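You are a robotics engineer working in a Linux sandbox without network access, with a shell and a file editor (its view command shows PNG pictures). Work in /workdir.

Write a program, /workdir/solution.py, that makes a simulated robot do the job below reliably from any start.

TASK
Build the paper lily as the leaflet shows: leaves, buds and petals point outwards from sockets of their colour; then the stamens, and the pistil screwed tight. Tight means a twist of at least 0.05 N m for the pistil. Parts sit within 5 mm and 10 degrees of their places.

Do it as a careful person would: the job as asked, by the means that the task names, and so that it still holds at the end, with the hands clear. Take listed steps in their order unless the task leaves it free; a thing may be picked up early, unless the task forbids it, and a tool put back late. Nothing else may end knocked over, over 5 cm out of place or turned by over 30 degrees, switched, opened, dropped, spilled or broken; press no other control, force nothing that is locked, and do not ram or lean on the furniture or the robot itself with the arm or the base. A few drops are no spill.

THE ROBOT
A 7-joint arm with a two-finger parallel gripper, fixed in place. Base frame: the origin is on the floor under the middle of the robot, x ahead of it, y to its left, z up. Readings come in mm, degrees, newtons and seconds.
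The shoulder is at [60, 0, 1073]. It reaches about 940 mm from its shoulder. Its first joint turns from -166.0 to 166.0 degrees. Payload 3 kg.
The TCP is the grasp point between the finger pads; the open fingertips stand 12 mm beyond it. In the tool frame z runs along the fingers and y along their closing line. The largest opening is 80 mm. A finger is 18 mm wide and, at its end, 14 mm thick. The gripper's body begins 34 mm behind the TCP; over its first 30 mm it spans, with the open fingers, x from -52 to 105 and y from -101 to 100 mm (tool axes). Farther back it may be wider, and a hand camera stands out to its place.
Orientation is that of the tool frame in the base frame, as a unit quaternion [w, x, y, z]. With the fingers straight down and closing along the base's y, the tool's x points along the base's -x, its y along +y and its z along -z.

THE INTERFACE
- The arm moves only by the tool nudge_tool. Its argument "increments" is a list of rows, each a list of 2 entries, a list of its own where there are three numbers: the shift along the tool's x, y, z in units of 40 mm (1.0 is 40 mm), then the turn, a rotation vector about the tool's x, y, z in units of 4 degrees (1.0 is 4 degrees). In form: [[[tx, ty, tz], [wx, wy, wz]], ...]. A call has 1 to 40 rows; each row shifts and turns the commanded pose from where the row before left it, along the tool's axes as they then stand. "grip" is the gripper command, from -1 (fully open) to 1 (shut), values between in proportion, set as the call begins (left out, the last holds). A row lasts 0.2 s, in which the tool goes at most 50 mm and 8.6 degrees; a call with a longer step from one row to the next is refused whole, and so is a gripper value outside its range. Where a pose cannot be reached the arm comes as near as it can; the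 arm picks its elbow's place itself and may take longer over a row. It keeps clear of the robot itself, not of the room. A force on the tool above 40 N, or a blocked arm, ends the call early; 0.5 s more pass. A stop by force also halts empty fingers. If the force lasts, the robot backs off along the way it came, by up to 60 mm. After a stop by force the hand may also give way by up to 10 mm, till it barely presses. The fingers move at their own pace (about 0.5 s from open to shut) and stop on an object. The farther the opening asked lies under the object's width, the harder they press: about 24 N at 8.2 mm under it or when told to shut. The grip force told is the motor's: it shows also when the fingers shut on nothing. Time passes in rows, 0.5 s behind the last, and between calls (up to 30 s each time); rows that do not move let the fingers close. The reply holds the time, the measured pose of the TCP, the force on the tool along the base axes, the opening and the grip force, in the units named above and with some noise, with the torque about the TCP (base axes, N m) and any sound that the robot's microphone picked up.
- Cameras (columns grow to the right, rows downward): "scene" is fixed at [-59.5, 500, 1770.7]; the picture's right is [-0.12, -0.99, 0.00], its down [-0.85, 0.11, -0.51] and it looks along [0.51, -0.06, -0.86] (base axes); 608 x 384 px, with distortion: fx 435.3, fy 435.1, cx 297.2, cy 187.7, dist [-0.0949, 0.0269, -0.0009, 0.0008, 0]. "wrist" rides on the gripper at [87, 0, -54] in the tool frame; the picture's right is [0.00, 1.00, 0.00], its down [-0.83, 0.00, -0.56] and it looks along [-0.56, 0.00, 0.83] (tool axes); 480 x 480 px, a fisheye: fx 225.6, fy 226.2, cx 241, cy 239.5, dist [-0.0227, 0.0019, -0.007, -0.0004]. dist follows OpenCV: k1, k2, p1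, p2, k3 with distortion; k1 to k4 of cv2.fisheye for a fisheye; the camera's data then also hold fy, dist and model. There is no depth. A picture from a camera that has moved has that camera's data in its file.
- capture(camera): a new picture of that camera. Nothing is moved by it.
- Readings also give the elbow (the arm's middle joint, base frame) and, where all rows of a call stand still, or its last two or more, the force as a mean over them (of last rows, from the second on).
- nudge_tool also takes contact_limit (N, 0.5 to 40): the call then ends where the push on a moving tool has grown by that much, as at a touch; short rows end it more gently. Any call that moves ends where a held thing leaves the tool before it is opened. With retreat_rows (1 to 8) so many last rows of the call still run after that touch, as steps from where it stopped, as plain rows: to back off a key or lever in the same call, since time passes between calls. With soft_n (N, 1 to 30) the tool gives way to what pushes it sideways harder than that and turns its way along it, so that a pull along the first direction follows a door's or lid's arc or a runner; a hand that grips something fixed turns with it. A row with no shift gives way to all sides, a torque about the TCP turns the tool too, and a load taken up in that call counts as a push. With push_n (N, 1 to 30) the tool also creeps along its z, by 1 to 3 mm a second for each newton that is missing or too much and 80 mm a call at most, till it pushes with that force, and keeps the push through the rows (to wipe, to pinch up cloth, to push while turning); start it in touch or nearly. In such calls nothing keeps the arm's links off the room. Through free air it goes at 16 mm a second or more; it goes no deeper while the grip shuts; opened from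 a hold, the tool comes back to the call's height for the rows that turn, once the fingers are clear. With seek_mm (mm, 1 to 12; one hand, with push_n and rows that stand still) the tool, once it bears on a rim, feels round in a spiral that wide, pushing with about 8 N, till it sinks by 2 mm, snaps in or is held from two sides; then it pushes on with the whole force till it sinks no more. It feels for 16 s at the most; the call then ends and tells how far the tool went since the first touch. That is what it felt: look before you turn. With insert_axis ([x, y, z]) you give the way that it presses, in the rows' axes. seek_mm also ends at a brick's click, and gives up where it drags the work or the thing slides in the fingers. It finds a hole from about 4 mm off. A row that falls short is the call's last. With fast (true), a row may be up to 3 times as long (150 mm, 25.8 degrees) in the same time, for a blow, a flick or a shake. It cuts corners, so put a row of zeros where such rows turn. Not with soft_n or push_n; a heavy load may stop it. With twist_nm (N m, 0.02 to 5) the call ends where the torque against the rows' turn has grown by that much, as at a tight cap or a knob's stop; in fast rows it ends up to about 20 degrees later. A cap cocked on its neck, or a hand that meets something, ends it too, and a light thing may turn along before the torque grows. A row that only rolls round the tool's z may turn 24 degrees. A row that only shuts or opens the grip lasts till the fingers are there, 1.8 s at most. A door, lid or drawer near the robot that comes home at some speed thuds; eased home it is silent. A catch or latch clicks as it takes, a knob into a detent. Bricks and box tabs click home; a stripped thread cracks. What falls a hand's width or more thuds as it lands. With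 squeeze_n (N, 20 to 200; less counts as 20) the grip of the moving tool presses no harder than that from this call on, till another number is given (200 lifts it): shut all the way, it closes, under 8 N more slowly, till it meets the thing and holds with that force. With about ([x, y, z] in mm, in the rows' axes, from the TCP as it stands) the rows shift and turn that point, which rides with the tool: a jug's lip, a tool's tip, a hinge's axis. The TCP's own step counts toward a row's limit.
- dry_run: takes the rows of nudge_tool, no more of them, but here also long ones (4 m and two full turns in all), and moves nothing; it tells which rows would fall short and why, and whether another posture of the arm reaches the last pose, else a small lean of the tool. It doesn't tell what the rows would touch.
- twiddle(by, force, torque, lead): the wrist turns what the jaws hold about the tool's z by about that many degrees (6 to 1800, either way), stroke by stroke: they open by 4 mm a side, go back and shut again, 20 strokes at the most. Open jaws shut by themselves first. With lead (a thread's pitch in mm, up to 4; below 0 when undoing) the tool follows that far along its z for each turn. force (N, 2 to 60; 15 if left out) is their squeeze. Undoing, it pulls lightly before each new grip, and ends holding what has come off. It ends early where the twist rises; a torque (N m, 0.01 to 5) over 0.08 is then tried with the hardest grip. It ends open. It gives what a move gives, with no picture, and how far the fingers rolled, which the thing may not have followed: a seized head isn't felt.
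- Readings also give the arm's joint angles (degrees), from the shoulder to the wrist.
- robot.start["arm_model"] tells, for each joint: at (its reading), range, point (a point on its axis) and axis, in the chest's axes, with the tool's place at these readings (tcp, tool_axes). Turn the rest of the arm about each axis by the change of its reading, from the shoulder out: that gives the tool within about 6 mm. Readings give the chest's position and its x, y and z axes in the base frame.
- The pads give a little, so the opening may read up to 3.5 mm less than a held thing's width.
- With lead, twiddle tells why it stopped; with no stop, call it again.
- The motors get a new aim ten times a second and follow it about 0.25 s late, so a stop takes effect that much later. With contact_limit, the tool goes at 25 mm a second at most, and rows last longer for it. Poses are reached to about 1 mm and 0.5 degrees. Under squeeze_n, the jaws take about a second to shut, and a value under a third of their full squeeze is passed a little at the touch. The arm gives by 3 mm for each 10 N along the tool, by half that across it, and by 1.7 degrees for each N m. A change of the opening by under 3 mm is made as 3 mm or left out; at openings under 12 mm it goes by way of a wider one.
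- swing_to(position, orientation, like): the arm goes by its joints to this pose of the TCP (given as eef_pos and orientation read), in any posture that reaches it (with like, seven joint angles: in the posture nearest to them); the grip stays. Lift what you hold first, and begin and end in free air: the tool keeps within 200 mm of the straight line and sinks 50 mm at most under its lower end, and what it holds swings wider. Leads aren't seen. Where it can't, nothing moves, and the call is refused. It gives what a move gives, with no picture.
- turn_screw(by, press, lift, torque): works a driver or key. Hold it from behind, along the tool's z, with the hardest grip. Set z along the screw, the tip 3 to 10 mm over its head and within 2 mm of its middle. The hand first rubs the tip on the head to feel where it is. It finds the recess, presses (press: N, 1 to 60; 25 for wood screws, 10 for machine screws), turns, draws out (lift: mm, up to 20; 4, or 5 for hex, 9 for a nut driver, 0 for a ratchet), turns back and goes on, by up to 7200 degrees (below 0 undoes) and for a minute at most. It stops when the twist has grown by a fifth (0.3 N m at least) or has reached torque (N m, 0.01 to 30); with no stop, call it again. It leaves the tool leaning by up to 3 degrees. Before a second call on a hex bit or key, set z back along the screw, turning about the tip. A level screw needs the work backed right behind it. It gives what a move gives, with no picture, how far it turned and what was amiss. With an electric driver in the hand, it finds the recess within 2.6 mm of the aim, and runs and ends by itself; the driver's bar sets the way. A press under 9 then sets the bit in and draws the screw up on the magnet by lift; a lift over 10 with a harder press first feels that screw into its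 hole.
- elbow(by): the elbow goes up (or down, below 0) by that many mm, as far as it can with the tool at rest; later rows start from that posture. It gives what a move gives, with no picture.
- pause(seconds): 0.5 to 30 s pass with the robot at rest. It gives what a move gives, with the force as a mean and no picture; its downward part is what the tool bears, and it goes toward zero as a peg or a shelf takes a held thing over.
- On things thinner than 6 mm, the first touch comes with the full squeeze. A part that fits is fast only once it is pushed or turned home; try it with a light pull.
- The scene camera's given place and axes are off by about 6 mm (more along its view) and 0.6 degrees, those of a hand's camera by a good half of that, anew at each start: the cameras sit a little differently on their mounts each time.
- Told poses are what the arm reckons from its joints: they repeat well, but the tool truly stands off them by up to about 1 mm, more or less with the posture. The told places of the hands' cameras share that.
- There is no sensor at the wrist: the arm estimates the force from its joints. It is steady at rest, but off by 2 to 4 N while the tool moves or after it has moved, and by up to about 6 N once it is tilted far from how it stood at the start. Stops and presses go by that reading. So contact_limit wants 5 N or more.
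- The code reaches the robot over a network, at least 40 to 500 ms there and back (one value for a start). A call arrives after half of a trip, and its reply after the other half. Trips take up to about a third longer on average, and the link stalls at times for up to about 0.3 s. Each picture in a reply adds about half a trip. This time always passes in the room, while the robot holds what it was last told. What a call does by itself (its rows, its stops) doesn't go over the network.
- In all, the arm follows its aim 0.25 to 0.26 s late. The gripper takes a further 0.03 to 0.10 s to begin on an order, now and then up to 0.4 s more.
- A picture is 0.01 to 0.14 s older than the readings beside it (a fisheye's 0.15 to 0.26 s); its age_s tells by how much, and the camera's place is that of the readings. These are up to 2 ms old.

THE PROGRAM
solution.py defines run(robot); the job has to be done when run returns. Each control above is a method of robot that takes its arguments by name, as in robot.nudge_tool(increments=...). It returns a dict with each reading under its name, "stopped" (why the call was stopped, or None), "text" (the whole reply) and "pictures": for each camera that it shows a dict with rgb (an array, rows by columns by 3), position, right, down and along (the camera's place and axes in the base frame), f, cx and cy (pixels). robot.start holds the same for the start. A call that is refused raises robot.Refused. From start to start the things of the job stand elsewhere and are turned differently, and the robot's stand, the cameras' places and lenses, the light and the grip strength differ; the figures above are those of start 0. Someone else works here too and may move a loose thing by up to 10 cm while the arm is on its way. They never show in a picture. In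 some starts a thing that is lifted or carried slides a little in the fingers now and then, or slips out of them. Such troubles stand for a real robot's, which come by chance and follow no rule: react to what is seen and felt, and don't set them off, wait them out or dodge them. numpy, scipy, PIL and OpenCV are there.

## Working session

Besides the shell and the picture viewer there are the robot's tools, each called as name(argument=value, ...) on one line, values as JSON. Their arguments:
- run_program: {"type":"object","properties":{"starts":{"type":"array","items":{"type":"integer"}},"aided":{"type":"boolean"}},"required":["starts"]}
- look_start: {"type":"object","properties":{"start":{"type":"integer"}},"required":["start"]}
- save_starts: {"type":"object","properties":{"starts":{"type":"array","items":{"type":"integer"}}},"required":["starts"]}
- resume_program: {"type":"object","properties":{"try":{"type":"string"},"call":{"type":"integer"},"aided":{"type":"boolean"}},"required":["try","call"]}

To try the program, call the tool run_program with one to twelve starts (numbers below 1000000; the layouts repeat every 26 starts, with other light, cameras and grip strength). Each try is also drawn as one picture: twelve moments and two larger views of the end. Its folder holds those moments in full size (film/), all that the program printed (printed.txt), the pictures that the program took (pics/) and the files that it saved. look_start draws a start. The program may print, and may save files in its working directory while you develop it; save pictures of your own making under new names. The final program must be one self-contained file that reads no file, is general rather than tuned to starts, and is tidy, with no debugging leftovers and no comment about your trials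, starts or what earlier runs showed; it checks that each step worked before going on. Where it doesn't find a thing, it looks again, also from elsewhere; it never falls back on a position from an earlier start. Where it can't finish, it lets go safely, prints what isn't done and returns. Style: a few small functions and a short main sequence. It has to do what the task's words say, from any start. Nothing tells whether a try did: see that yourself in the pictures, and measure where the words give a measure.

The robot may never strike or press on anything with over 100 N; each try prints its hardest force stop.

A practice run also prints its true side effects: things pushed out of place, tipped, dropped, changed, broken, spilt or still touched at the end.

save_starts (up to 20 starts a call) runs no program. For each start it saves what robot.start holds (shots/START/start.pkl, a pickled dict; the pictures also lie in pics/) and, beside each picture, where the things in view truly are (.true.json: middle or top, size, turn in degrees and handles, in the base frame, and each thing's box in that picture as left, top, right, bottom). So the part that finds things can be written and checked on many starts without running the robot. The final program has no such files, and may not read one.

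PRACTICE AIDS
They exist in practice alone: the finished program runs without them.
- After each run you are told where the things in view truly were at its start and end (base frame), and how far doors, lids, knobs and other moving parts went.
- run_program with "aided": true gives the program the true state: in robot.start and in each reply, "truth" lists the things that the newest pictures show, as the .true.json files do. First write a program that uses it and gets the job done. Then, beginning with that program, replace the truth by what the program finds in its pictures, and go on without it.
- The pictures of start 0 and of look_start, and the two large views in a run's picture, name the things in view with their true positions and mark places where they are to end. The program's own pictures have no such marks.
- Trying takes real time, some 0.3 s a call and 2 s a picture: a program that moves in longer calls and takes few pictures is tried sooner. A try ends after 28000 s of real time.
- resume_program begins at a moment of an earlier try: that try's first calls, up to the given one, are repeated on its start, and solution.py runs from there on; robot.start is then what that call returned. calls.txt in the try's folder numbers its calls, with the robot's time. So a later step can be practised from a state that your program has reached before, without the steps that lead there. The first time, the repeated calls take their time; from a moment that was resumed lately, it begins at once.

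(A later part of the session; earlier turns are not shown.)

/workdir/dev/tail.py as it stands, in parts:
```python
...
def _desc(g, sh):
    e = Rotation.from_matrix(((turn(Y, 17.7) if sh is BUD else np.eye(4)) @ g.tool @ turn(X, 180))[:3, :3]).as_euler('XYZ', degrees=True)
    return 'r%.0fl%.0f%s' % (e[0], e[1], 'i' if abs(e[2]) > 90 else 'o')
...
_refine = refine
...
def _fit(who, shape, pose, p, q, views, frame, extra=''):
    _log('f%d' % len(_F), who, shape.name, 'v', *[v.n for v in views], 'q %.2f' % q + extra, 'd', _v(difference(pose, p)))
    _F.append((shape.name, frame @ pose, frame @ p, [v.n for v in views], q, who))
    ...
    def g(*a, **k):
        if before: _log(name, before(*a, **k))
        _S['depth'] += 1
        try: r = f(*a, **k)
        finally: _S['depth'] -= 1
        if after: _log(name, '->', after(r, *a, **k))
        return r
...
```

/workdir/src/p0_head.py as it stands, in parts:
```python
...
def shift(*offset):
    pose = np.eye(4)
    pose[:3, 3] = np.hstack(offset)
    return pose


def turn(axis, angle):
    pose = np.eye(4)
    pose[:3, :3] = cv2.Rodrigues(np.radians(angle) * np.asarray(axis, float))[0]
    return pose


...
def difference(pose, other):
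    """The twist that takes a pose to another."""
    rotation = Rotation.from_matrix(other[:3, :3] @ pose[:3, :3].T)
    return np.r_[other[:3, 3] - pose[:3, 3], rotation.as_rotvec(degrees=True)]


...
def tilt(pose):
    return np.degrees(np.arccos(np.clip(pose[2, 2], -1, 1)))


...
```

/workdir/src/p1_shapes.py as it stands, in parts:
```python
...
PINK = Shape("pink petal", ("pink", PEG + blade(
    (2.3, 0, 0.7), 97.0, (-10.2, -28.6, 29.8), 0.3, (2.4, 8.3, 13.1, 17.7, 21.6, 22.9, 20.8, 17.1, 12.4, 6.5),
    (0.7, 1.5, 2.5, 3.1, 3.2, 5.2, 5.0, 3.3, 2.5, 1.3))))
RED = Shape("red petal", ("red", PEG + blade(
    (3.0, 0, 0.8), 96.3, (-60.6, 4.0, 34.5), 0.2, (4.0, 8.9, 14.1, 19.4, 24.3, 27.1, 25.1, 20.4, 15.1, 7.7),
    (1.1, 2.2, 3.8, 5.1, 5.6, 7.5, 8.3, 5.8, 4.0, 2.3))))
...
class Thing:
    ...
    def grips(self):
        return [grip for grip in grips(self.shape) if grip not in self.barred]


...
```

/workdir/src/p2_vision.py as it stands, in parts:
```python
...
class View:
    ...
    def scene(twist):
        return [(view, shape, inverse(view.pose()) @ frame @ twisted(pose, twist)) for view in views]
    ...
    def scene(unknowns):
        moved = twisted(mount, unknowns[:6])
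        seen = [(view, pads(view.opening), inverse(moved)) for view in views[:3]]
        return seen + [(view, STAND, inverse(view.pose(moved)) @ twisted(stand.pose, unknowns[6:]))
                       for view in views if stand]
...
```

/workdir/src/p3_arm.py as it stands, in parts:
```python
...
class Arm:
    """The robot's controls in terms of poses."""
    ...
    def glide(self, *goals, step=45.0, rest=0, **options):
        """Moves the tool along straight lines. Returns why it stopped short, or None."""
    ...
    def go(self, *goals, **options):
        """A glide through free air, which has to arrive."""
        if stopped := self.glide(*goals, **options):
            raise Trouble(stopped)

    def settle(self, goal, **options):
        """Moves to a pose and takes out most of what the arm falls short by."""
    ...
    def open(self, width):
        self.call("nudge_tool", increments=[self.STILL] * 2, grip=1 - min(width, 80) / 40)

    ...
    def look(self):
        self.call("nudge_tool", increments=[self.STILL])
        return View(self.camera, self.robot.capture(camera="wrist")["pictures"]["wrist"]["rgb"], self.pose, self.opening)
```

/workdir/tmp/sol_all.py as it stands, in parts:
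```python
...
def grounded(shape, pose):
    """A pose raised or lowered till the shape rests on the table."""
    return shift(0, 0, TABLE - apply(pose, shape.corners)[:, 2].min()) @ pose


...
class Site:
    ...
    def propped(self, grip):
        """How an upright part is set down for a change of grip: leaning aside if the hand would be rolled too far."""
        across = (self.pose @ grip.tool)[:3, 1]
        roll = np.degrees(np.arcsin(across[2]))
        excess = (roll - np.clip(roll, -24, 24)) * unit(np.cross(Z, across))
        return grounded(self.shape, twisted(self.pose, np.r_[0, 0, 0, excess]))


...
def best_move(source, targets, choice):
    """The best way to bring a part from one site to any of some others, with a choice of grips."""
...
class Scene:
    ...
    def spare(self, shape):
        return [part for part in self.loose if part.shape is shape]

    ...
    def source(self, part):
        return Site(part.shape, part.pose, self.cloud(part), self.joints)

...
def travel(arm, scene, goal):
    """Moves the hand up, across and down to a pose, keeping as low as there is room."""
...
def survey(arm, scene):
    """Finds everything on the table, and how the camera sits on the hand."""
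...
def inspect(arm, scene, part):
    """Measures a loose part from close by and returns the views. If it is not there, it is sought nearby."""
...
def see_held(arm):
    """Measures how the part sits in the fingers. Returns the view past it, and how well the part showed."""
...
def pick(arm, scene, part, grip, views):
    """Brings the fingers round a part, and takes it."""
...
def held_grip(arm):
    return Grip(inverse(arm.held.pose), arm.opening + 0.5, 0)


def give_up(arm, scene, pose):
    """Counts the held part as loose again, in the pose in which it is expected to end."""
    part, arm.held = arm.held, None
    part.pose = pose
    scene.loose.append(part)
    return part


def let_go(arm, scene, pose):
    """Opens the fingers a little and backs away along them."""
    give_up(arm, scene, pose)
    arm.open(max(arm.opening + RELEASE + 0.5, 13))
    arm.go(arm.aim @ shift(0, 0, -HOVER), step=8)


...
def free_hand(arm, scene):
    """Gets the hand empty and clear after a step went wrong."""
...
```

run_program(starts=[26,27,29,30,32,34,35,37])

```text
start 26: the program ran to its end; ended at 2030 s after 1292 calls; force stops 0; side effects: none; picture: runs/030_start26/film.png
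truly, at the start (base frame, mm): flower stand middle [544.0, 403.0, 809.0], turned -45.0 degrees; paper leaf middle [432.0, 698.0, 745.0], turned 75.0 degrees; paper leaf middle [264.0, 546.0, 767.0], turned 45.0 degrees; paper leaf middle [364.0, 376.0, 745.0], turned -79.0 degrees; paper bud middle [645.0, 468.0, 747.0], turned 41.0 degrees; paper bud middle [895.0, -4.0, 747.0], turned 176.0 degrees; pink petal middle [263.0, 421.0, 749.0], turned 47.0 degrees; pink petal middle [347.0, 767.0, 745.0], turned -159.0 degrees; pink petal middle [476.0, 578.0, 745.0], turned 139.0 degrees; red petal middle [726.0, 250.0, 751.0], turned -110.0 degrees; red petal middle [908.0, 273.0, 746.0], turned 2.0 degrees; red petal middle [826.0, 135.0, 751.0], turned 98.0 degrees; stamen ring middle [489.0, 275.0, 766.0], turned 25.0 degrees; pistil middle [663.0, 140.0, 783.0], turned -138.0 degrees; peg board middle [707.0, 158.0, 750.0], turned -48.0 degrees
truly, at the end (base frame, mm): flower stand middle [544.0, 403.0, 809.0], turned -45.0 degrees; paper leaf middle [447.0, 429.0, 780.0], turned 165.0 degrees; paper leaf middle [570.0, 306.0, 780.0], turned -75.0 degrees; paper leaf middle [616.0, 474.0, 780.0], turned 45.0 degrees; paper bud middle [522.0, 488.0, 786.0], turned 105.0 degrees; paper bud middle [630.0, 380.0, 786.0], turned -15.0 degrees; pink petal middle [479.0, 420.0, 853.0], turned 165.0 degrees; pink petal middle [137.0, 720.0, 756.0], turned 0.0 degrees; pink petal middle [592.0, 451.0, 852.0], turned 45.0 degrees; red petal middle [726.0, 250.0, 751.0], turned -110.0 degrees; red petal middle [908.0, 273.0, 746.0], turned 2.0 degrees; red petal middle [826.0, 135.0, 751.0], turned 98.0 degrees; stamen ring middle [489.0, 275.0, 766.0], turned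 25.0 degrees; pistil middle [663.0, 140.0, 783.0], turned -138.0 degrees; peg board middle [283.0, 565.0, 750.0], turned -45.0 degrees
Stopped: the pink petal does not get to its seat. Not done: 1 x pink petal, 3 x red petal, 1 x stamen ring, 1 x pistil, tightening the pistil.
mounted 7 calls 1292 cpu 257 troubles 6 ['c610 the pink petal is not under the fingers', 'c647 the pink petal is not where it was', 'c677 the arm fell short', 'c700 no place to look from']

start 27: the program ran to its end; ended at 864 s after 444 calls; force stops 3, the hardest at 44 N; side effects: none; picture: runs/030_start27/film.png
truly, at the start (base frame, mm): flower stand middle [311.0, 391.0, 809.0], turned 63.0 degrees; paper leaf middle [3.0, 668.0, 749.0], turned -52.0 degrees; paper leaf middle [296.0, 847.0, 745.0], turned -45.0 degrees; paper leaf middle [316.0, 637.0, 745.0], turned -48.0 degrees; paper bud middle [639.0, -37.0, 747.0], turned 32.0 degrees; paper bud middle [554.0, 64.0, 750.0], turned -91.0 degrees; pink petal middle [43.0, 782.0, 749.0], turned -51.0 degrees; pink petal middle [166.0, 477.0, 749.0], turned 85.0 degrees; pink petal middle [402.0, 522.0, 745.0], turned -115.0 degrees; red petal middle [528.0, 396.0, 746.0], turned 41.0 degrees; red petal middle [583.0, 270.0, 773.0], turned 44.0 degrees; red petal middle [635.0, 217.0, 773.0], turned 44.0 degrees; stamen ring middle [776.0, 281.0, 766.0], turned 142.0 degrees; pistil middle [462.0, 173.0, 783.0], turned -136.0 degrees; peg board middle [98.0, 599.0, 750.0], turned -42.0 degrees
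truly, at the end (base frame, mm): flower stand middle [311.0, 391.0, 809.0], turned 63.0 degrees; paper leaf middle [221.0, 437.0, 780.0], turned 153.0 degrees; paper leaf middle [332.0, 872.0, 745.0], turned -50.0 degrees; paper leaf middle [316.0, 291.0, 780.0], turned -87.0 degrees; paper bud middle [639.0, -37.0, 747.0], turned 32.0 degrees; paper bud middle [554.0, 64.0, 750.0], turned -91.0 degrees; pink petal middle [43.0, 782.0, 749.0], turned -51.0 degrees; pink petal middle [166.0, 477.0, 749.0], turned 85.0 degrees; pink petal middle [402.0, 522.0, 745.0], turned -115.0 degrees; red petal middle [528.0, 396.0, 746.0], turned 41.0 degrees; red petal middle [583.0, 270.0, 773.0], turned 44.0 degrees; red petal middle [635.0, 217.0, 773.0], turned 44.0 degrees; stamen ring middle [776.0, 281.0, 766.0], turned 142.0 degrees; pistil middle [462.0, 173.0, 783.0], turned -136.0 degrees; peg board middle [98.0, 599.0, 750.0], turned -42.0 degrees; leaflet middle [564.0, 643.0, 873.0], turned -49.0 degrees
Stopped: the leaf is out of reach. Not done: 1 x leaf, 2 x bud, 3 x pink petal, 3 x red petal, 1 x stamen ring, 1 x pistil, tightening the pistil.
mounted 2 calls 444 cpu 170 troubles 10 ['c239 the leaf is out of reach', 'c261 the leaf is out of reach', 'c283 the leaf is out of reach', 'c305 the leaf is out of reach']

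start 29: the program ran to its end; ended at 3288 s after 1972 calls; force stops 0; side effects: none; picture: runs/030_start29/film.png
truly, at the start (base frame, mm): flower stand middle [600.0, 297.0, 809.0], turned -134.0 degrees; paper leaf middle [596.0, 608.0, 745.0], turned 116.0 degrees; paper leaf middle [138.0, 490.0, 745.0], turned -62.0 degrees; paper leaf middle [284.0, 390.0, 749.0], turned 62.0 degrees; paper bud middle [693.0, 161.0, 750.0], turned 153.0 degrees; paper bud middle [787.0, -138.0, 750.0], turned -71.0 degrees; pink petal middle [629.0, 444.0, 745.0], turned -21.0 degrees; pink petal middle [408.0, 330.0, 745.0], turned -175.0 degrees; pink petal middle [519.0, 540.0, 745.0], turned -166.0 degrees; red petal middle [489.0, 201.0, 746.0], turned 81.0 degrees; red petal middle [881.0, 187.0, 746.0], turned -11.0 degrees; red petal middle [914.0, -71.0, 746.0], turned 3.0 degrees; stamen ring middle [757.0, 355.0, 766.0], turned 40.0 degrees; pistil middle [695.0, -17.0, 783.0], turned -130.0 degrees
truly, at the end (base frame, mm): flower stand middle [660.0, 304.0, 809.0], turned -134.0 degrees; paper leaf middle [563.0, 276.0, 780.0], turned -164.0 degrees; paper leaf middle [732.0, 234.0, 780.0], turned -44.0 degrees; paper leaf middle [684.0, 401.0, 780.0], turned 76.0 degrees; paper bud middle [638.0, 218.0, 786.0], turned -104.0 degrees; paper bud middle [745.0, 328.0, 786.0], turned 16.0 degrees; pink petal middle [708.0, 257.0, 852.0], turned -44.0 degrees; pink petal middle [676.0, 369.0, 852.0], turned 76.0 degrees; pink petal middle [595.0, 286.0, 852.0], turned -164.0 degrees; red petal middle [60.0, 602.0, 746.0], turned 3.0 degrees; red petal middle [644.0, 243.0, 865.0], turned -104.0 degrees; red petal middle [170.0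, 679.0, 759.0], turned 0.0 degrees; pistil middle [695.0, -17.0, 783.0], turned -130.0 degrees; peg board middle [298.0, 500.0, 750.0], turned -42.0 degrees
Stopped: the red petal does not get to its seat. Not done: 2 x red petal, 1 x stamen ring, 1 x pistil, tightening the pistil.
mounted 9 calls 1972 cpu 452 troubles 11 ['c221 the arm fell short', 'c381 the arm fell short', 'c409 the arm fell short', 'c437 the arm fell short']

start 30: the program ran to its end; ended at 2271 s after 1457 calls; force stops 0; side effects: none; picture: runs/030_start30/film.png
truly, at the start (base frame, mm): flower stand middle [635.0, 343.0, 809.0], turned 117.0 degrees; paper leaf middle [255.0, 707.0, 745.0], turned 133.0 degrees; paper leaf middle [306.0, 296.0, 745.0], turned 129.0 degrees; paper leaf middle [527.0, 497.0, 745.0], turned -149.0 degrees; paper bud middle [660.0, 235.0, 747.0], turned -79.0 degrees; paper bud middle [588.0, 18.0, 747.0], turned -46.0 degrees; pink petal middle [494.0, 298.0, 745.0], turned -42.0 degrees; pink petal middle [496.0, 572.0, 745.0], turned 55.0 degrees; pink petal middle [469.0, 188.0, 745.0], turned -129.0 degrees; red petal middle [566.0, 150.0, 746.0], turned -53.0 degrees; red petal middle [829.0, 269.0, 746.0], turned 62.0 degrees; red petal middle [854.0, -3.0, 751.0], turned 177.0 degrees; stamen ring middle [817.0, -143.0, 766.0], turned 125.0 degrees; pistil middle [700.0, 14.0, 783.0], turned -135.0 degrees
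truly, at the end (base frame, mm): flower stand middle [636.0, 343.0, 809.0], turned 116.0 degrees; paper leaf middle [643.0, 443.0, 780.0], turned 86.0 degrees; paper leaf middle [546.0, 298.0, 780.0], turned -154.0 degrees; paper leaf middle [720.0, 287.0, 780.0], turned -34.0 degrees; paper bud middle [563.0, 392.0, 786.0], turned 146.0 degrees; paper bud middle [404.0, 652.0, 754.0], turned 0.0 degrees; pink petal middle [551.0, 117.0, 745.0], turned -12.0 degrees; pink petal middle [496.0, 572.0, 745.0], turned 55.0 degrees; pink petal middle [410.0, 244.0, 756.0], turned -169.0 degrees; red petal middle [118.0, 546.0, 746.0], turned -2.0 degrees; red petal middle [173.0, 638.0, 746.0], turned 0.0 degrees; red petal middle [854.0, -3.0, 751.0], turned 177.0 degrees; stamen ring middle [817.0, -143.0, 766.0], turned 125.0 degrees; pistil middle [700.0, 14.0, 783.0], turned -135.0 degrees; peg board middle [318.0, 460.0, 750.0], turned -45.0 degrees; leaflet middle [812.0, 549.0, 873.0], turned -46.0 degrees
Stopped: the bud does not get to its seat. Not done: 1 x bud, 3 x pink petal, 3 x red petal, 1 x stamen ring, 1 x pistil, tightening the pistil.
mounted 4 calls 1457 cpu 245 troubles 10 ['c449 the bud does not go in', 'c487 the fingers meet something on the way to the bud', 'c515 the fingers meet something on the way to the bud', 'c633 the fingers meet something on the way to the bud']

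start 32: the program ran to its end; ended at 2701 s after 1517 calls; force stops 0; side effects: none; picture: runs/030_start32/film.png
truly, at the start (base frame, mm): flower stand middle [497.0, 340.0, 809.0], turned -147.0 degrees; paper leaf middle [179.0, 350.0, 749.0], turned 108.0 degrees; paper leaf middle [405.0, 251.0, 745.0], turned -48.0 degrees; paper leaf middle [147.0, 585.0, 745.0], turned 61.0 degrees; paper bud middle [548.0, 198.0, 747.0], turned 21.0 degrees; paper bud middle [738.0, -77.0, 750.0], turned -53.0 degrees; pink petal middle [330.0, 741.0, 745.0], turned 131.0 degrees; pink petal middle [386.0, 640.0, 745.0], turned -121.0 degrees; pink petal middle [411.0, 554.0, 745.0], turned 49.0 degrees; red petal middle [681.0, 323.0, 746.0], turned -137.0 degrees; red petal middle [848.0, 124.0, 746.0], turned 12.0 degrees; red petal middle [765.0, 30.0, 773.0], turned 44.0 degrees; stamen ring middle [510.0, 34.0, 775.0], turned 7.0 degrees; pistil middle [591.0, -13.0, 783.0], turned -136.0 degrees; peg board middle [247.0, 460.0, 750.0], turned -45.0 degrees
truly, at the end (base frame, mm): flower stand middle [497.0, 340.0, 809.0], turned -147.0 degrees; paper leaf middle [544.0, 430.0, 780.0], turned 63.0 degrees; paper leaf middle [552.0, 256.0, 780.0], turned -57.0 degrees; paper leaf middle [397.0, 336.0, 780.0], turned -177.0 degrees; paper bud middle [586.0, 345.0, 786.0], turned 3.0 degrees; paper bud middle [457.0, 262.0, 786.0], turned -117.0 degrees; pink petal middle [430.0, 337.0, 852.0], turned -177.0 degrees; pink petal middle [528.0, 400.0, 852.0], turned 63.0 degrees; pink petal middle [534.0, 284.0, 852.0], turned -57.0 degrees; red petal middle [-9.0, 604.0, 746.0], turned 5.0 degrees; red petal middle [498.0, 239.0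, 762.0], turned -127.0 degrees; red petal middle [463.0, 393.0, 865.0], turned 123.0 degrees; stamen ring middle [510.0, 34.0, 775.0], turned 7.0 degrees; pistil middle [591.0, -13.0, 783.0], turned -136.0 degrees; peg board middle [247.0, 460.0, 750.0], turned -45.0 degrees; peg board middle [634.0, 8.0, 750.0], turned -46.0 degrees
Stopped: the red petal is out of reach. Not done: 2 x red petal, 1 x stamen ring, 1 x pistil, tightening the pistil.
mounted 9 calls 1517 cpu 390 troubles 22 ['c558 the pink petal slipped out of the fingers', 'c681 the red petal sits badly in the fingers', 'c783 the red petal sits badly in the fingers', 'c818 the arm fell short']

start 34: the program ran to its end; ended at 1206 s after 779 calls; force stops 1, the hardest at 40 N; side effects: none; picture: runs/030_start34/film.png
truly, at the start (base frame, mm): flower stand middle [438.0, 368.0, 809.0], turned -45.0 degrees; paper leaf middle [164.0, 403.0, 754.0], turned 98.0 degrees; paper leaf middle [365.0, 271.0, 745.0], turned -67.0 degrees; paper leaf middle [255.0, 555.0, 749.0], turned 144.0 degrees; paper bud middle [792.0, 31.0, 747.0], turned -91.0 degrees; paper bud middle [574.0, -71.0, 749.0], turned 49.0 degrees; pink petal middle [34.0, 663.0, 749.0], turned -15.0 degrees; pink petal middle [330.0, 648.0, 745.0], turned -13.0 degrees; pink petal middle [393.0, 512.0, 745.0], turned -163.0 degrees; red petal middle [752.0, 253.0, 746.0], turned 28.0 degrees; red petal middle [439.0, 80.0, 746.0], turned 93.0 degrees; red petal middle [585.0, 331.0, 746.0], turned -139.0 degrees; stamen ring middle [804.0, 173.0, 766.0], turned -127.0 degrees; pistil middle [559.0, 85.0, 783.0], turned -135.0 degrees; peg board middle [601.0, 106.0, 750.0], turned -45.0 degrees
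truly, at the end (base frame, mm): flower stand middle [438.0, 368.0, 809.0], turned -45.0 degrees; paper leaf middle [232.0, 739.0, 757.0], turned 0.0 degrees; paper leaf middle [345.0, 313.0, 745.0], turned -58.0 degrees; paper leaf middle [255.0, 555.0, 749.0], turned 144.0 degrees; paper bud middle [792.0, 31.0, 747.0], turned -91.0 degrees; paper bud middle [574.0, -71.0, 749.0], turned 49.0 degrees; pink petal middle [34.0, 663.0, 749.0], turned -15.0 degrees; pink petal middle [330.0, 648.0, 745.0], turned -13.0 degrees; pink petal middle [393.0, 512.0, 745.0], turned -163.0 degrees; red petal middle [752.0, 253.0, 746.0], turned 28.0 degrees; red petal middle [439.0, 80.0, 746.0], turned 93.0 degrees; red petal middle [585.0, 331.0, 746.0], turned -139.0 degrees; stamen ring middle [804.0, 173.0, 766.0], turned -127.0 degrees; pistil middle [559.0, 85.0, 783.0], turned -135.0 degrees; peg board middle [137.0, 559.0, 750.0], turned -39.0 degrees
Stopped: the leaf does not get to its seat. Not done: 3 x leaf, 2 x bud, 3 x pink petal, 3 x red petal, 1 x stamen ring, 1 x pistil, tightening the pistil.
mounted 0 calls 779 cpu 215 troubles 1 ['c778 the leaf does not get to its seat']

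start 35: the program ran to its end; ended at 2800 s after 1388 calls; force stops 0; side effects: none; picture: runs/030_start35/film.png
truly, at the start (base frame, mm): flower stand middle [625.0, 477.0, 809.0], turned 125.0 degrees; paper leaf middle [448.0, 355.0, 745.0], turned -99.0 degrees; paper leaf middle [371.0, 302.0, 745.0], turned 132.0 degrees; paper leaf middle [625.0, 287.0, 745.0], turned -68.0 degrees; paper bud middle [597.0, 80.0, 751.0], turned -149.0 degrees; paper bud middle [722.0, 355.0, 747.0], turned 70.0 degrees; pink petal middle [471.0, 778.0, 745.0], turned -95.0 degrees; pink petal middle [397.0, 609.0, 767.0], turned 45.0 degrees; pink petal middle [299.0, 423.0, 749.0], turned 61.0 degrees; red petal middle [819.0, 207.0, 751.0], turned -114.0 degrees; red petal middle [921.0, -18.0, 746.0], turned 91.0 degrees; red petal middle [814.0, -69.0, 746.0], turned -36.0 degrees; stamen ring middle [683.0, -1.0, 766.0], turned 47.0 degrees; pistil middle [700.0, 85.0, 783.0], turned -135.0 degrees; peg board middle [742.0, 106.0, 750.0], turned -45.0 degrees
truly, at the end (base frame, mm): flower stand middle [540.0, 483.0, 809.0], turned 125.0 degrees; paper leaf middle [631.0, 440.0, 780.0], turned -25.0 degrees; paper leaf middle [530.0, 583.0, 780.0], turned 95.0 degrees; paper leaf middle [457.0, 425.0, 780.0], turned -145.0 degrees; paper bud middle [547.0, 395.0, 786.0], turned -85.0 degrees; paper bud middle [460.0, 520.0, 786.0], turned 155.0 degrees; pink petal middle [483.0, 708.0, 745.0], turned -86.0 degrees; pink petal middle [485.0, 444.0, 852.0], turned -145.0 degrees; pink petal middle [83.0, 626.0, 745.0], turned -22.0 degrees; red petal middle [921.0, -18.0, 746.0], turned 91.0 degrees; peg board middle [318.0,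 531.0, 750.0], turned -45.0 degrees; leaflet middle [752.0, 637.0, 873.0], turned -42.0 degrees
Stopped: the pink petal does not get to its seat. Not done: 2 x pink petal, 3 x red petal, 1 x stamen ring, 1 x pistil, tightening the pistil.
mounted 6 calls 1388 cpu 629 troubles 6 ['c338 the arm fell short', 'c608 the arm fell short', 'c697 the arm fell short', 'c788 the arm fell short']

start 37: the program ran to its end; ended at 1973 s after 1301 calls; force stops 0; side effects: none; picture: runs/030_start37/film.png
truly, at the start (base frame, mm): flower stand middle [573.0, 395.0, 809.0], turned -130.0 degrees; paper leaf middle [120.0, 576.0, 749.0], turned 6.0 degrees; paper leaf middle [433.0, 594.0, 745.0], turned 121.0 degrees; paper leaf middle [300.0, 309.0, 745.0], turned -78.0 degrees; paper bud middle [932.0, 46.0, 747.0], turned -168.0 degrees; paper bud middle [766.0, -118.0, 747.0], turned 168.0 degrees; pink petal middle [416.0, 428.0, 745.0], turned -111.0 degrees; pink petal middle [187.0, 731.0, 745.0], turned 171.0 degrees; pink petal middle [347.0, 711.0, 745.0], turned -65.0 degrees; red petal middle [462.0, 262.0, 746.0], turned 20.0 degrees; red petal middle [811.0, 282.0, 746.0], turned 75.0 degrees; red petal middle [581.0, 7.0, 746.0], turned 112.0 degrees; stamen ring middle [673.0, 139.0, 775.0], turned 102.0 degrees; pistil middle [629.0, 85.0, 783.0], turned -135.0 degrees; peg board middle [672.0, 106.0, 750.0], turned -45.0 degrees
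truly, at the end (base frame, mm): flower stand middle [573.0, 395.0, 809.0], turned -130.0 degrees; paper leaf middle [478.0, 361.0, 780.0], turned -160.0 degrees; paper leaf middle [650.0, 330.0, 780.0], turned -40.0 degrees; paper leaf middle [590.0, 494.0, 780.0], turned 80.0 degrees; paper bud middle [656.0, 426.0, 786.0], turned 20.0 degrees; paper bud middle [557.0, 308.0, 786.0], turned -100.0 degrees; pink petal middle [102.0, 659.0, 756.0], turned 0.0 degrees; pink petal middle [187.0, 731.0, 745.0], turned 171.0 degrees; pink petal middle [347.0, 711.0, 745.0], turned -65.0 degrees; red petal middle [462.0, 262.0, 746.0], turned 20.0 degrees; red petal middle [811.0, 282.0, 746.0], turned 75.0 degrees; red petal middle [581.0, 7.0, 746.0], turned 112.0 degrees; stamen ring middle [673.0, 139.0, 775.0], turned 102.0 degrees; pistil middle [629.0, 85.0, 783.0], turned -135.0 degrees; peg board middle [247.0, 530.0, 750.0], turned -45.0 degrees
Stopped: the pink petal does not get to its seat. Not done: 3 x pink petal, 3 x red petal, 1 x stamen ring, 1 x pistil, tightening the pistil.
mounted 5 calls 1301 cpu 374 troubles 7 ['c66 the leaf slipped out of the fingers', 'c158 the leaf slipped out of the fingers', 'c194 the leaf is not where it was', 'c255 the fingers meet something on the way to the leaf']
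```

```bash
cd /workdir; cat > sm <<'E'
#!/bin/bash
# sm run from to : summary
W=${W:-120} ./lg $1 $2 $3 "carry|regrip|held-plan|TROUBLE|let_go|inspect ->|===|cl[0-9]|swing|drag|free_way| lay |insert|SOUND${4:+|$4}" | sed 's/ petal//; s/take_hold -> //; s/ -0\.0/ 0/g; s/ 0\.0/ 0/g; s/\([0-9][0-9]\)\.[0-9]/\1/g; s/advance === //; s/inspect -> /@/'
E
chmod +x sm; ./sm 030_start37 560 800
```

```text
c561 let_go off 0.4 0.6 0.8 -0.1 -0.1 0
c563 bud m4 cpu281
c572 @bud 618 411 776 20 2.5 -0.7 r732 low 22
c572 pink m5 cpu281
c579 @pink 432 469 754 -111 20 0.7 r557 low 0.7
c579 carry 3.7 r0l18i socket(589 381 849 -40 0 0.1) gap 5.6
c584 TROUBLE the pink is not under the fingers
c598 pink m5 cpu282
c618 TROUBLE the pink is not where it was
c632 pink m5 cpu284
c639 @pink 384 422 747 -99 -19 178 r494 low 0.4
c639 carry 60 r180l18o table6(55 658 747 0 -19 178) gap 0
c652 held-plan 0 0 -0.4 0 -0.1 0.1
c652 lay table6(55 658 747 0 -19 178)
c656 let_go off -0.6 0.3 -0.3 -0.1 0 -0.2
c658 pink m5 cpu287
c665 @pink 55 658 746 -0.3 -20 179 r659 low 0.1
c665 carry 60 r180l24o table6(55 658 746 0 -20 179) gap 0
c679 held-plan 0.5 -0.1 0 0 0.4 -0.8
c679 lay table6(55 658 746 0 -20 179)
c683 let_go off -0.4 -1.0 0.5 0 0.1 -0.2
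c685 pink m5 cpu291
c692 @pink 55 657 746 -0.1 -20 179 r658 low 0.2
c692 carry 60 r-180l24i table6(55 658 746 0 -20 179) gap 0
c706 held-plan -0.2 0 -0.5 0.1 -0.8 -0.4
c706 lay table6(55 658 746 0 -20 179)
c711 let_go off -0.1 -0.2 0.1 -0.1 0 -0.3
c713 pink m5 cpu295
c720 @pink 54 658 746 0 -20 179 r659 low 0.1
c720 carry 60 r180l24o table6(55 658 746 0 -20 179) gap 0
c734 held-plan -1.0 0 -0.5 0 0.1 -0.1
c734 lay table6(55 658 746 0 -20 179)
c738 let_go off -0.4 -0.4 0.3 -0.1 -0.1 0
c740 pink m5 cpu299
c747 @pink 55 657 746 0.3 -20 178 r658 low -0.4
c747 carry 60 r180l24o table6(55 658 746 0 -20 178) gap 0
c759 held-plan 0 -0.1 0 0.1 0.1 -0.4
c759 lay table6(55 658 746 0 -20 178)
c763 let_go off -0.3 0.2 0 -0.2 -0.1 0.1
c765 pink m5 cpu303
c772 @pink 55 658 746 0.1 -20 179 r659 low 0.1
c772 carry 60 r180l24o table6(55 658 746 0 -20 179) gap 0
c785 held-plan -0.1 0 0.6 0.1 0 0.2
c785 lay table6(55 658 746 0 -20 179)
c789 let_go off 0.1 0.1 0.5 -0.2 0.2 -0.2
c791 pink m5 cpu307
c798 @pink 55 657 746 -0.1 -20 179 r658 low -0.3
c798 carry 61 r180l24o table6(55 658 746 0 -20 179) gap 0
```

```bash
cd /workdir && ./lg 030_start37 579 640 " f[0-9]" | cut -c1-90 | head -8; ./sm 030_start37 40 300 | grep -vE " m[0-9]+ cpu"| head -50
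```

```text
c579 f123 inspect pink petal v 118 119 q 0.84 (0.84 0.85) d -0.1 0.6 1.3 -0.1 -1.3 -0.1
c584 f124 pick pink petal v 120 q 0.01 d -0.0 0.0 -0.0 0.1 -0.0 -0.1
c598 f125 locate_stand flower v 121 122 123 124 q 0.77 (0.77 0.77) d -0.3 0.2 -0.0 0.0 0.0
c605 f126 inspect pink petal v 125 126 q 0.01 (0.01 0.05) d -0.4 -0.0 -0.1 -0.3 -0.4 -0.3
c605 f127 search pink petal v 125 126 q 0.19 d -56.1 -52.1 -6.8 -44.4 -4.0 35.7
c618 f128 search pink petal v 129 128 130 127 q 0.94 d 8.8 56.0 -5.4 105.2 -124.9 16.1
c632 f129 locate_stand flower v 131 132 133 134 q 0.77 (0.77 0.76) d 0.0 -0.1 -0.0 0.0 0.0
c639 f130 inspect pink petal v 135 136 q 0.88 (0.88 0.88) d 0.0 0.6 1.1 -0.4 -0.4 0.2
c53 @leaf 459 551 754 121 16 0 r701 low 0
c53 carry 1.8 r0l18i socket(581 442 776 79 -0.1 -0.1) gap 3.5
c65 held-plan -0.7 0 -0.5 -0.4 -1.0 0.3
c65 insert socket(581 442 776 79 -0.1 -0.1) gap 3.0
c66 TROUBLE the leaf slipped out of the fingers
c88 @leaf 464 544 755 121 17 -0.7 r697 low 0.4
c88 carry 2.6 r0l24i socket(609 364 776 -40 0 0.1) gap 0
c102 held-plan -0.8 0 -0.2 -0.3 -0.5 0
c102 insert socket(609 364 776 -40 0 0.1) gap 0
c116 cl9 op 8.2 g25 F 0.3 -0.1 -0.7 stopped in row 9
c124 let_go off -0.2 0.1 2.3 -0.2 0.1 -0.2
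c135 @leaf 610 363 776 -40 3.5 0 r674 low 22
c142 @leaf 290 359 754 -78 17 -0.3 r393 low -0.3
c142 carry 1.8 r0l18i socket(581 442 776 79 -0.1 -0.1) gap 3.5
c156 held-plan -0.3 -0.1 -0.2 0.5 -0.2 -0.3
c156 insert socket(581 442 776 79 -0.1 -0.1) gap 3.5
c158 TROUBLE the leaf slipped out of the fingers
c194 TROUBLE the leaf is not where it was
c216 @leaf 298 374 753 -52 9.3 60 r419 low 2.5
c216 carry 44 r-44l0i table4(279 342 812 0 50 0) gap 0
c230 held-plan -0.6 0.1 0.8 0.2 -1.0 1.8
c230 lay table4(279 342 812 0 50 0)
c235 let_go off -0.2 -0.4 0.7 0.3 0.5 0.2
c246 @leaf 273 327 757 20 13 61 r423 low 0.6
c246 carry 6.6 r-36l12i socket(581 442 776 79 -0.1 -0.1) gap 4.9
c255 cl8 op 25 g0 F 0 1.2 -0.7 stopped in row 5
c255 TROUBLE the fingers meet something on the way to the leaf
c261 swing_over 
c263 swing_to {} op 25 g0 F -0.4 -0.3 -0.1 
c282 @leaf 273 326 752 20 10 59 r422 low 0.5
c282 carry 45 r-44l-6o table4(279 342 812 0 50 0) gap 0
c294 held-plan -1.2 0.1 1.3 -5.5 3.1 -1.4
c294 lay table4(279 342 812 0 50 0)
c299 let_go off 0.5 0.3 0.5 -0.1 -0.1 -0.3
```

```bash
cd /workdir && ./sm 030_start26 560 900 | grep -vE " m[0-9]+ cpu"| head -40; echo; ./sm 030_start34 40 200 | grep -vE " m[0-9]+ cpu"| head -30; echo; ./sm 030_start27 160 270 | head -30
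```

```text
c561 regrip r-0l8i > r0l18i
c574 held-plan -1.1 0 -0.4 0 -0.8 0.1
c574 insert socket(524 408 849 165 0 0) gap 5.8
c589 let_go off 0 0.1 5.6 0 0.4 0.1
c598 @pink 523 408 849 165 3.8 0.5 r595 low 95
c605 @pink 388 783 755 -158 20 0.2 r819 low 1.1
c605 carry 5.0 r0l24i socket(549 382 849 -75 0 0) gap 5.1
c610 TROUBLE the pink is not under the fingers
c647 TROUBLE the pink is not where it was
c670 @pink 354 805 747 156 -19 178 r861 low -0.2
c670 carry none
c670 drag 
c670 free_way -> 26 -53 0
c674 cl5 op 0 g27 F -0.1 0.4 3.2 stopped in row 21
c677 TROUBLE the arm fell short
c700 TROUBLE no place to look from
c755 @pink 381 758 747 154 -19 177 r827 low -0.3
c755 carry none
c755 drag 
c755 free_way -> 62 -64 0
c759 cl5 op 0 g26 F 0.7 -0.1 2.4 stopped in row 22
c784 @pink 437 702 747 148 -19 178 r801 low -0.2
c784 carry 62 r180l18o table6(91 718 747 0 -19 178) gap 0
c798 held-plan -0.2 0 -0.1 0.2 0.3 -0.2
c798 lay table6(91 718 747 0 -19 178)
c803 let_go off 0.1 1.0 -0.2 -0.1 0 -0.5
c812 @pink 92 719 747 -0.5 -20 178 r722 low 0.1
c812 carry 60 r180l24o table6(91 718 747 0 -20 178) gap 0
c826 held-plan -0.3 -0.1 -0.2 0.1 -0.4 -0.5
c826 lay table6(91 718 747 0 -20 178)
c830 let_go off -0.4 0.5 -0.2 0 -0.2 0.1
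c839 @pink 92 718 747 0.1 -19 178 r722 low 0.2
c839 carry 60 r180l18o table6(91 718 747 0 -19 178) gap 0
c852 held-plan -0.5 0 -0.2 0.1 -0.4 -0.3
c852 lay table6(91 718 747 0 -19 178)
c856 let_go off 0.2 0.2 -0.4 0.4 -0.2 -0.1
c865 @pink 92 718 747 -0.2 -20 178 r722 low 0.5
c865 carry 60 r180l24o table6(91 718 746 0 -20 178) gap 0
c877 held-plan -0.3 0 -0.5 -0.1 -0.3 0.3
c877 lay table6(91 718 746 0 -20 178)

c54 @leaf 344 317 754 -66 17 -0.3 r408 low -0.7
c54 carry none
c54 drag 
c54 free_way -> -61 65 0
c58 swing_over 
c60 swing_to {} op 0 g17 F 0.4 -0.1 -1.6 
c62 cl5 op 0 g17 F -0.2 0.4 0.7 stopped in row 19
c87 @leaf 165 349 743 96 -8.8 76 r412 low -3.6
c87 carry none
c87 drag 
c87 free_way -> 89 -4.8 0
c91 cl5 op 0 g18 F 0.3 0.3 1.3 stopped in row 22
c116 @leaf 186 347 748 80 -16 176 r417 low 0.5
c116 carry 60 r180l18o table6(179 738 747 0 -16 176) gap 0
c129 held-plan -0.7 0 -0.3 0 0.2 -0.3
c129 lay table6(179 738 747 0 -16 176)
c135 let_go off -1.1 1.4 1.3 0.2 -0.2 -0.1
c144 @leaf 178 739 746 -0.2 -16 177 r757 low -1.2
c144 carry 60 r180l18o table6(179 738 747 0 -16 177) gap 0
c158 held-plan -0.4 0 -0.3 0 0.5 0.1
c158 lay table6(179 738 747 0 -16 177)
c162 let_go off 0.1 -0.5 -0.7 -0.1 -0.1 -0.1
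c171 @leaf 179 737 746 0 -16 177 r755 low -1.3
c171 carry 61 r180l18o table6(179 738 747 0 -16 177) gap 0
c184 held-plan -0.5 0 -0.5 0.2 0.6 0.3
c184 lay table6(179 738 747 0 -16 177)
c188 let_go off -0.1 -0.7 0.2 -0.4 0 -0.3
c197 @leaf 179 737 745 -0.5 -16 177 r755 low -1.7
c197 carry 61 r180l18o table6(179 738 747 0 -16 177) gap 0

c170 leaf m2 cpu148
c179 @leaf 261 883 749 -33 8.1 57 r879 low -1.0
c179 carry none
c179 drag 
c179 free_way -> -35 -82 0
c183 cl5 op 0 g20 F 1.7 -2.7 -1.2 stopped in row 24
c200 leaf m2 cpu150
c209 @leaf 279 897 748 -41 8.0 57 r892 low -1.9
c209 carry none
c209 drag 
c209 free_way -> -47 -76 0
c213 cl5 op 0 g24 F 1.7 -1.5 -0.4 stopped in row 26
c230 leaf m2 cpu152
c239 @leaf 302 914 749 -50 9.4 57 r909 low -0.9
c239 carry none
c239 drag 
c239 free_way -> -58 -68 0
c239 TROUBLE the leaf is out of reach
c253 leaf m2 cpu154
c261 @leaf 302 914 748 -50 8.6 57 r910 low -2.3
c261 carry none
c261 drag 
c261 free_way -> -58 -68 0
c261 TROUBLE the leaf is out of reach
```

```bash
cd /workdir && for s in 26 27 29 30 32 34 35 37; do echo "== $s"; ./sm 030_start$s 0 3000 | grep -E "regrip" -A1 | grep -v '^--' | cut -c1-60 | sed 's/held-plan//' | paste - - | head -8; done 2>/dev/null | head -40; echo; ./sm 030_start29 190 470 | grep -vE " m[0-9]+ cpu"| head -24
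```

```text
== 26
c153 regrip r0l-16i > r0l18i	c163  -0.5 0 -0.5 -0.2 -1.8 0.1
c561 regrip r-0l8i > r0l18i	c574  -1.1 0 -0.4 0 -0.8 0.1
== 27
== 29
c594 regrip r28l-9i > r0l18i	c598 TROUBLE the arm fell short
c693 regrip r-0l-6i > r0l18i	c697 cl7 op 8.4 g24 F 0.1 0.8 0.5 stopped in row 10
c1109 regrip r25l-16i > r0l0i	c1120  -0.8 0.2 1.0 30 -20 -5.1
c1153 regrip r23l-17o > r-0l0o	c1164 TROUBLE the red sits badly in the fingers
c1212 regrip r26l-24o > r-0l0o	c1223  0.3 -0.1 -0.4 -0.4 -0.1 -0.8
c1271 regrip r24l-24o > r-0l0o	c1274 cl7 op 9.8 g24 F 2.4 0.4 0.4 stopped in row 10
c1331 regrip r-29l-18i > r0l0i	c1341 TROUBLE the fingers missed the red
== 30
== 32
c104 regrip r0l-18i > r0l18i	c117  -0.5 0 -0.5 -0.1 -0.7 0.1
c557 regrip r-0l-18i > r0l18i	c558 TROUBLE the pink slipped out of the fingers
c669 regrip r37l-8o > r-0l0o	c681 TROUBLE the red sits badly in the fingers
c771 regrip r31l-11o > r-0l0o	c783 TROUBLE the red sits badly in the fingers
c860 regrip r31l-17o > r-0l0o	c872 TROUBLE the red sits badly in the fingers
c952 regrip r-28l-17i > r0l0i	c963  -1.4 -0.1 -0.2 25 -23 -7.5
c994 regrip r25l-6o > r-0l0o	c1005 TROUBLE the red sits badly in the fingers
c1056 regrip r-26l-18i > r0l0i	c1067  -0.7 -0.1 -0.7 0.5 0 -0.2
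== 34
== 35
c517 regrip r30l-10i > r0l18i	c527  -0.9 -1.0 -1.2 -12 -12 23
c559 regrip r-25l-13i > r0l18i	c570  0.2 -0.1 -1.7 12 -7.9 -20
c604 regrip r24l-12i > r0l18i	c608 TROUBLE the arm fell short
c648 regrip r0l-18i > r0l18i	c660  0.9 -0.1 -0.5 0.7 -2.2 0.1
== 37

c212 @leaf 665 549 751 117 11 -51 r821 low 0
c212 carry none
c212 drag 
c212 free_way -> 7.8 -59 0
c216 cl5 op 0 g6 F 1.3 1.8 2.0 stopped in row 23
c221 TROUBLE the arm fell short
c243 @leaf 259 344 754 62 12 -0.1 r446 low 0.2
c243 carry 1.7 r0l18i socket(671 350 776 75 0 0) gap 3.5
c256 held-plan 0 0 0 -0.2 -1.1 0.1
c256 insert socket(671 350 776 75 0 0) gap 2.8
c270 let_go off 0.4 1.1 0.9 0 -0.2 -0.4
c280 @leaf 672 350 776 75 3.3 -0.3 r738 low 22
c287 @leaf 113 535 754 -61 16 0.6 r498 low -0.1
c287 carry 1.9 r0l18i socket(694 270 776 -44 0 0.1) gap 3.7
c300 held-plan -0.6 0 -0.7 -0.2 0.1 0.2
c300 insert socket(694 270 776 -44 0 0.1) gap 4.2
c315 cl9 op 8.1 g25 F 2.1 1.5 2.6 stopped in row 10
c325 let_go off 0.1 -0.2 2.1 0.3 -0.1 -0.1
c336 @leaf 694 270 776 -44 3.1 0.1 r708 low 22
c374 @leaf 671 550 750 121 11 -51 r822 low -0.5
c374 carry none
c374 drag 
c374 free_way -> -8.9 -59 0
c378 cl5 op 0 g0 F 1.7 -1.1 2.1 stopped in row 26
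```

```bash
cd /workdir && ./sm 030_start30 330 700 | grep -vE " m[0-9]+ cpu"| cut -c1-90 | head -44; ./py dev/ins.py bud 030_start30
```

```text
c335 cl6 op 16 g18 F 0.4 -4.5 0 stopped in row 9
c341 cl6 op 16 g18 F 0.1 -5.6 -1.4 stopped in row 11
c344 cl6 op 16 g18 F -0.6 -4.5 -0.2 stopped in row 4
c344 let_go off -1.4 -2.1 6.3 -0.6 -1.0 -0.3
c354 @bud 619 352 856 146 3.4 -0.2 r645 low 102
c354 carry 6.4 r-0l48o socket(595 368 776 146 0 0) gap 0
c367 held-plan -0.6 -0.1 -0.5 0.2 -0.2 -0.2
c367 insert socket(595 368 776 146 0 0) gap 0.2
c380 cl6 op 8.1 g23 F -0.1 -2.9 0.1 stopped in row 5
c387 cl6 op 8.1 g23 F 0 -2.8 -0.1 stopped in row 4
c393 cl6 op 8.1 g23 F -0.3 -3.2 -0.5 stopped in row 6
c399 cl6 op 8.1 g23 F -0.3 -1.5 0.2 stopped in row 6
c404 cl6 op 8.1 g23 F 0 -1.2 0.2 stopped in row 6
c413 let_go off 1.5 -0.5 1.7 0.2 -0.3 0.1
c423 @bud 606 361 777 146 45 -2.1 r640 low -0.2
c423 carry 16 r10l0o socket(596 367 776 147 0 0) gap 0
c436 held-plan 0 0.4 -2.2 -7.7 -0.1 0.5
c436 insert socket(596 367 776 147 0 0) gap 0
c446 cl6 op 16 g19 F -2.7 1.5 0.7 stopped in row 6
c449 TROUBLE the bud does not go in
c450 lay table6(368 641 753 0 0.6 -30)
c455 let_go off 0.5 0.7 -0.3 -0.3 0 -0.2
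c477 @bud 568 53 744 -46 1.5 75 r523 low -1.7
c477 carry 18 r-80l0i socket(636 363 849 87 0 0) gap 0
c487 cl8 op 31 g0 F 0.9 -2.0 0.5 stopped in row 5
c487 TROUBLE the fingers meet something on the way to the bud
c508 @bud 568 53 745 -45 -0.5 80 r523 low -0.2
c508 carry 19 r-80l-15i socket(617 332 849 -152 0 0) gap 0
c515 cl8 op 31 g0 F -1.1 -1.5 -1.1 stopped in row 5
c515 TROUBLE the fingers meet something on the way to the bud
c537 @bud 568 53 744 -45 -0.5 80 r523 low -0.5
c537 carry none
c537 drag 
c537 free_way -> -24 54 0
c541 cl5 op 0 g5 F -0.6 -2.0 1.2 stopped in row 21
c565 @bud 551 92 740 -53 11 31 r511 low -13
c565 carry none
c565 drag 
c565 free_way -> -8.5 28 0
c570 cl5 op 0 g24 F -1.8 -0.8 -0.3 stopped in row 20
c595 @bud 550 99 745 -46 -8.7 99 r508 low 0.2
c595 carry 52 r-100l-30o table7(253 722 745 0 -8.7 99) gap 0
c609 held-plan -0.5 0.5 -0.3 0.1 1.0 -0.5
c609 lay table7(253 722 745 0 -8.7 99)
30 c298 bud r-89 l13.2i q 81 80 63 52 (-1.2 1.3 10.8) (-2.0 0.1 11.2) (2.1 -0.4 10.8) (0.1 -3.3 11.2) 6 ok
30 c367 bud r0 l30.7o q 79 68 59 58 (0.3 0.0 12.8) (-1.6 -0.2 12.7) (4.0 -0.6 12.0) (-0.1 -3.2 12.4) 6 ok
30 c436 bud r30 l-0.6o q 12 10 74 63 (6.1 -1.8 0.8) 1 TR
30 c707 bud r-98 l2.4i q 83 80 66 57 (0.5 -0.3 5.2) 1 ok
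30 c744 bud r-47 l-5.8i q 87 84 56 49 (-0.9 -0.6 11.1) (-3.0 -0.9 9.8) (0.6 -0.3 7.6) (0.4 -3.0 8.8) 5 TR
30 c830 bud r-56 l19.2o q 85 77 67 62 (2.1 1.7 4.7) 1 ok
30 c903 bud r68 l9.8i q 89 89 69 60 (-0.1 -0.1 4.4) 1 ok
30 c940 bud r-0 l30.2o q 74 55 59 57 (-0.5 0.3 11.4) (1.0 -0.1 11.4) (2.3 0.2 11.5) (0.8 -4.0 11.5) 10 ok
30 c1028 bud r-0 l-5.4o q 21 9 74 65 (6.4 0.2 5.3) (4.7 0.4 7.1) (9.5 0.3 1.8) (10.4 -0.8 -0.2) 9 TR
30 c1136 bud r0 l12.8i q 88 1 68 53 (0.3 0.2 3.9) 1 ok
30 c1181 bud r-52 l15.6o q 88 62 66 63 (1.4 2.9 11.7) (-1.8 0.5 4.3) 2 ok
```

```bash
cd /workdir && cat > tmp/only.py <<'E'
def state(arm, part, ref):
    v = arm.look()
    fits = [_refine(part.shape, grounded(part.shape, ref @ turn(X, r)), [v], (2, 8), (8, 5, 3, 2, 1.5)) for r in (0, 20, -20, 42, -42)]
    p, q = max(fits, key=lambda f: f[1]); _fit('state', part.shape, ref, p, q, [v], np.eye(4))
    return p, '%4.0f(op%.0f q%.0f f%d)' % (Rotation.from_matrix(p[:3, :3]).as_euler('ZYX', degrees=True)[2], arm.opening, q * 10, len(_F) - 1)
def trial(arm, scene, part, press, width):
    views = inspect(arm, scene, part)
    stops = [s for s in scene.stops(part) if s.upright]
    m = best_move(scene.source(part), stops, [g for g in part.grips if g.side == 1])
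    pick(arm, scene, part, m.grip, views); site = m.target
    travel(arm, scene, shift(0, 0, 40) @ site.pose @ held_grip(arm).tool); see_held(arm); g0 = held_grip(arm)
    if g0.flat:
        arm.glide(shift(0, 0, 3) @ site.pose @ turn(X, 22) @ g0.tool, step=3); let_go(arm, scene, site.pose); return
    grip = next(g for g in grips(part.shape) if g.flat and g.side == 1)
    tool = site.propped(g0) @ g0.tool
    arm.settle(shift(0, 0, 6) @ tool)
    r = arm.glide(shift(0, 0, -press) @ tool, step=1, contact_limit=7, rest=1); dz = difference(tool, arm.pose)[:3]
    ref = shift(dz) @ site.pose; out = [state(arm, part, ref)[1]]
    give_up(arm, scene, ref)
    arm.open(width); out.append(state(arm, part, ref)[1])
    arm.go(ref @ grip.tool, step=3); p, s = state(arm, part, ref); out.append(s); part.pose = p
    arm.open(24); arm.go(arm.aim @ shift(0, 0, -30), step=8); p, s = state(arm, part, ref); out.append(s); part.pose = p
    print(part.shape.name[:3], _desc(g0, part.shape), 'press', press, 'stop' if r else '', 'dz %.1f' % dz[2], *out)
def _run(robot):
    arm = Arm(robot); scene = Scene(arm.joints); survey(arm, scene)
    side = [p for p in scene.loose if p.shape in (PINK, RED) and tilt(p.pose) > 35 and best_move(scene.source(p), [s for s in scene.stops(p) if s.upright], [g for g in p.grips if g.side == 1 and g.cost < 5]).grip]
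    part = side[0]; n = 0
    for press, width in [(2, 14), (0, 14), (-1, 14), (2, 13), (0, 13), (-1, 13), (0, 18), (2, 18), (0, 14), (0, 14)]:
        try: trial(arm, scene, part, press, width)
        except Trouble as t:
            print('T', t); free_hand(arm, scene); part = min(scene.spare(part.shape), key=lambda p: np.linalg.norm(p.middle - part.middle))
E
./mk tmp/only.py
```

```text
1749 solution.py
```

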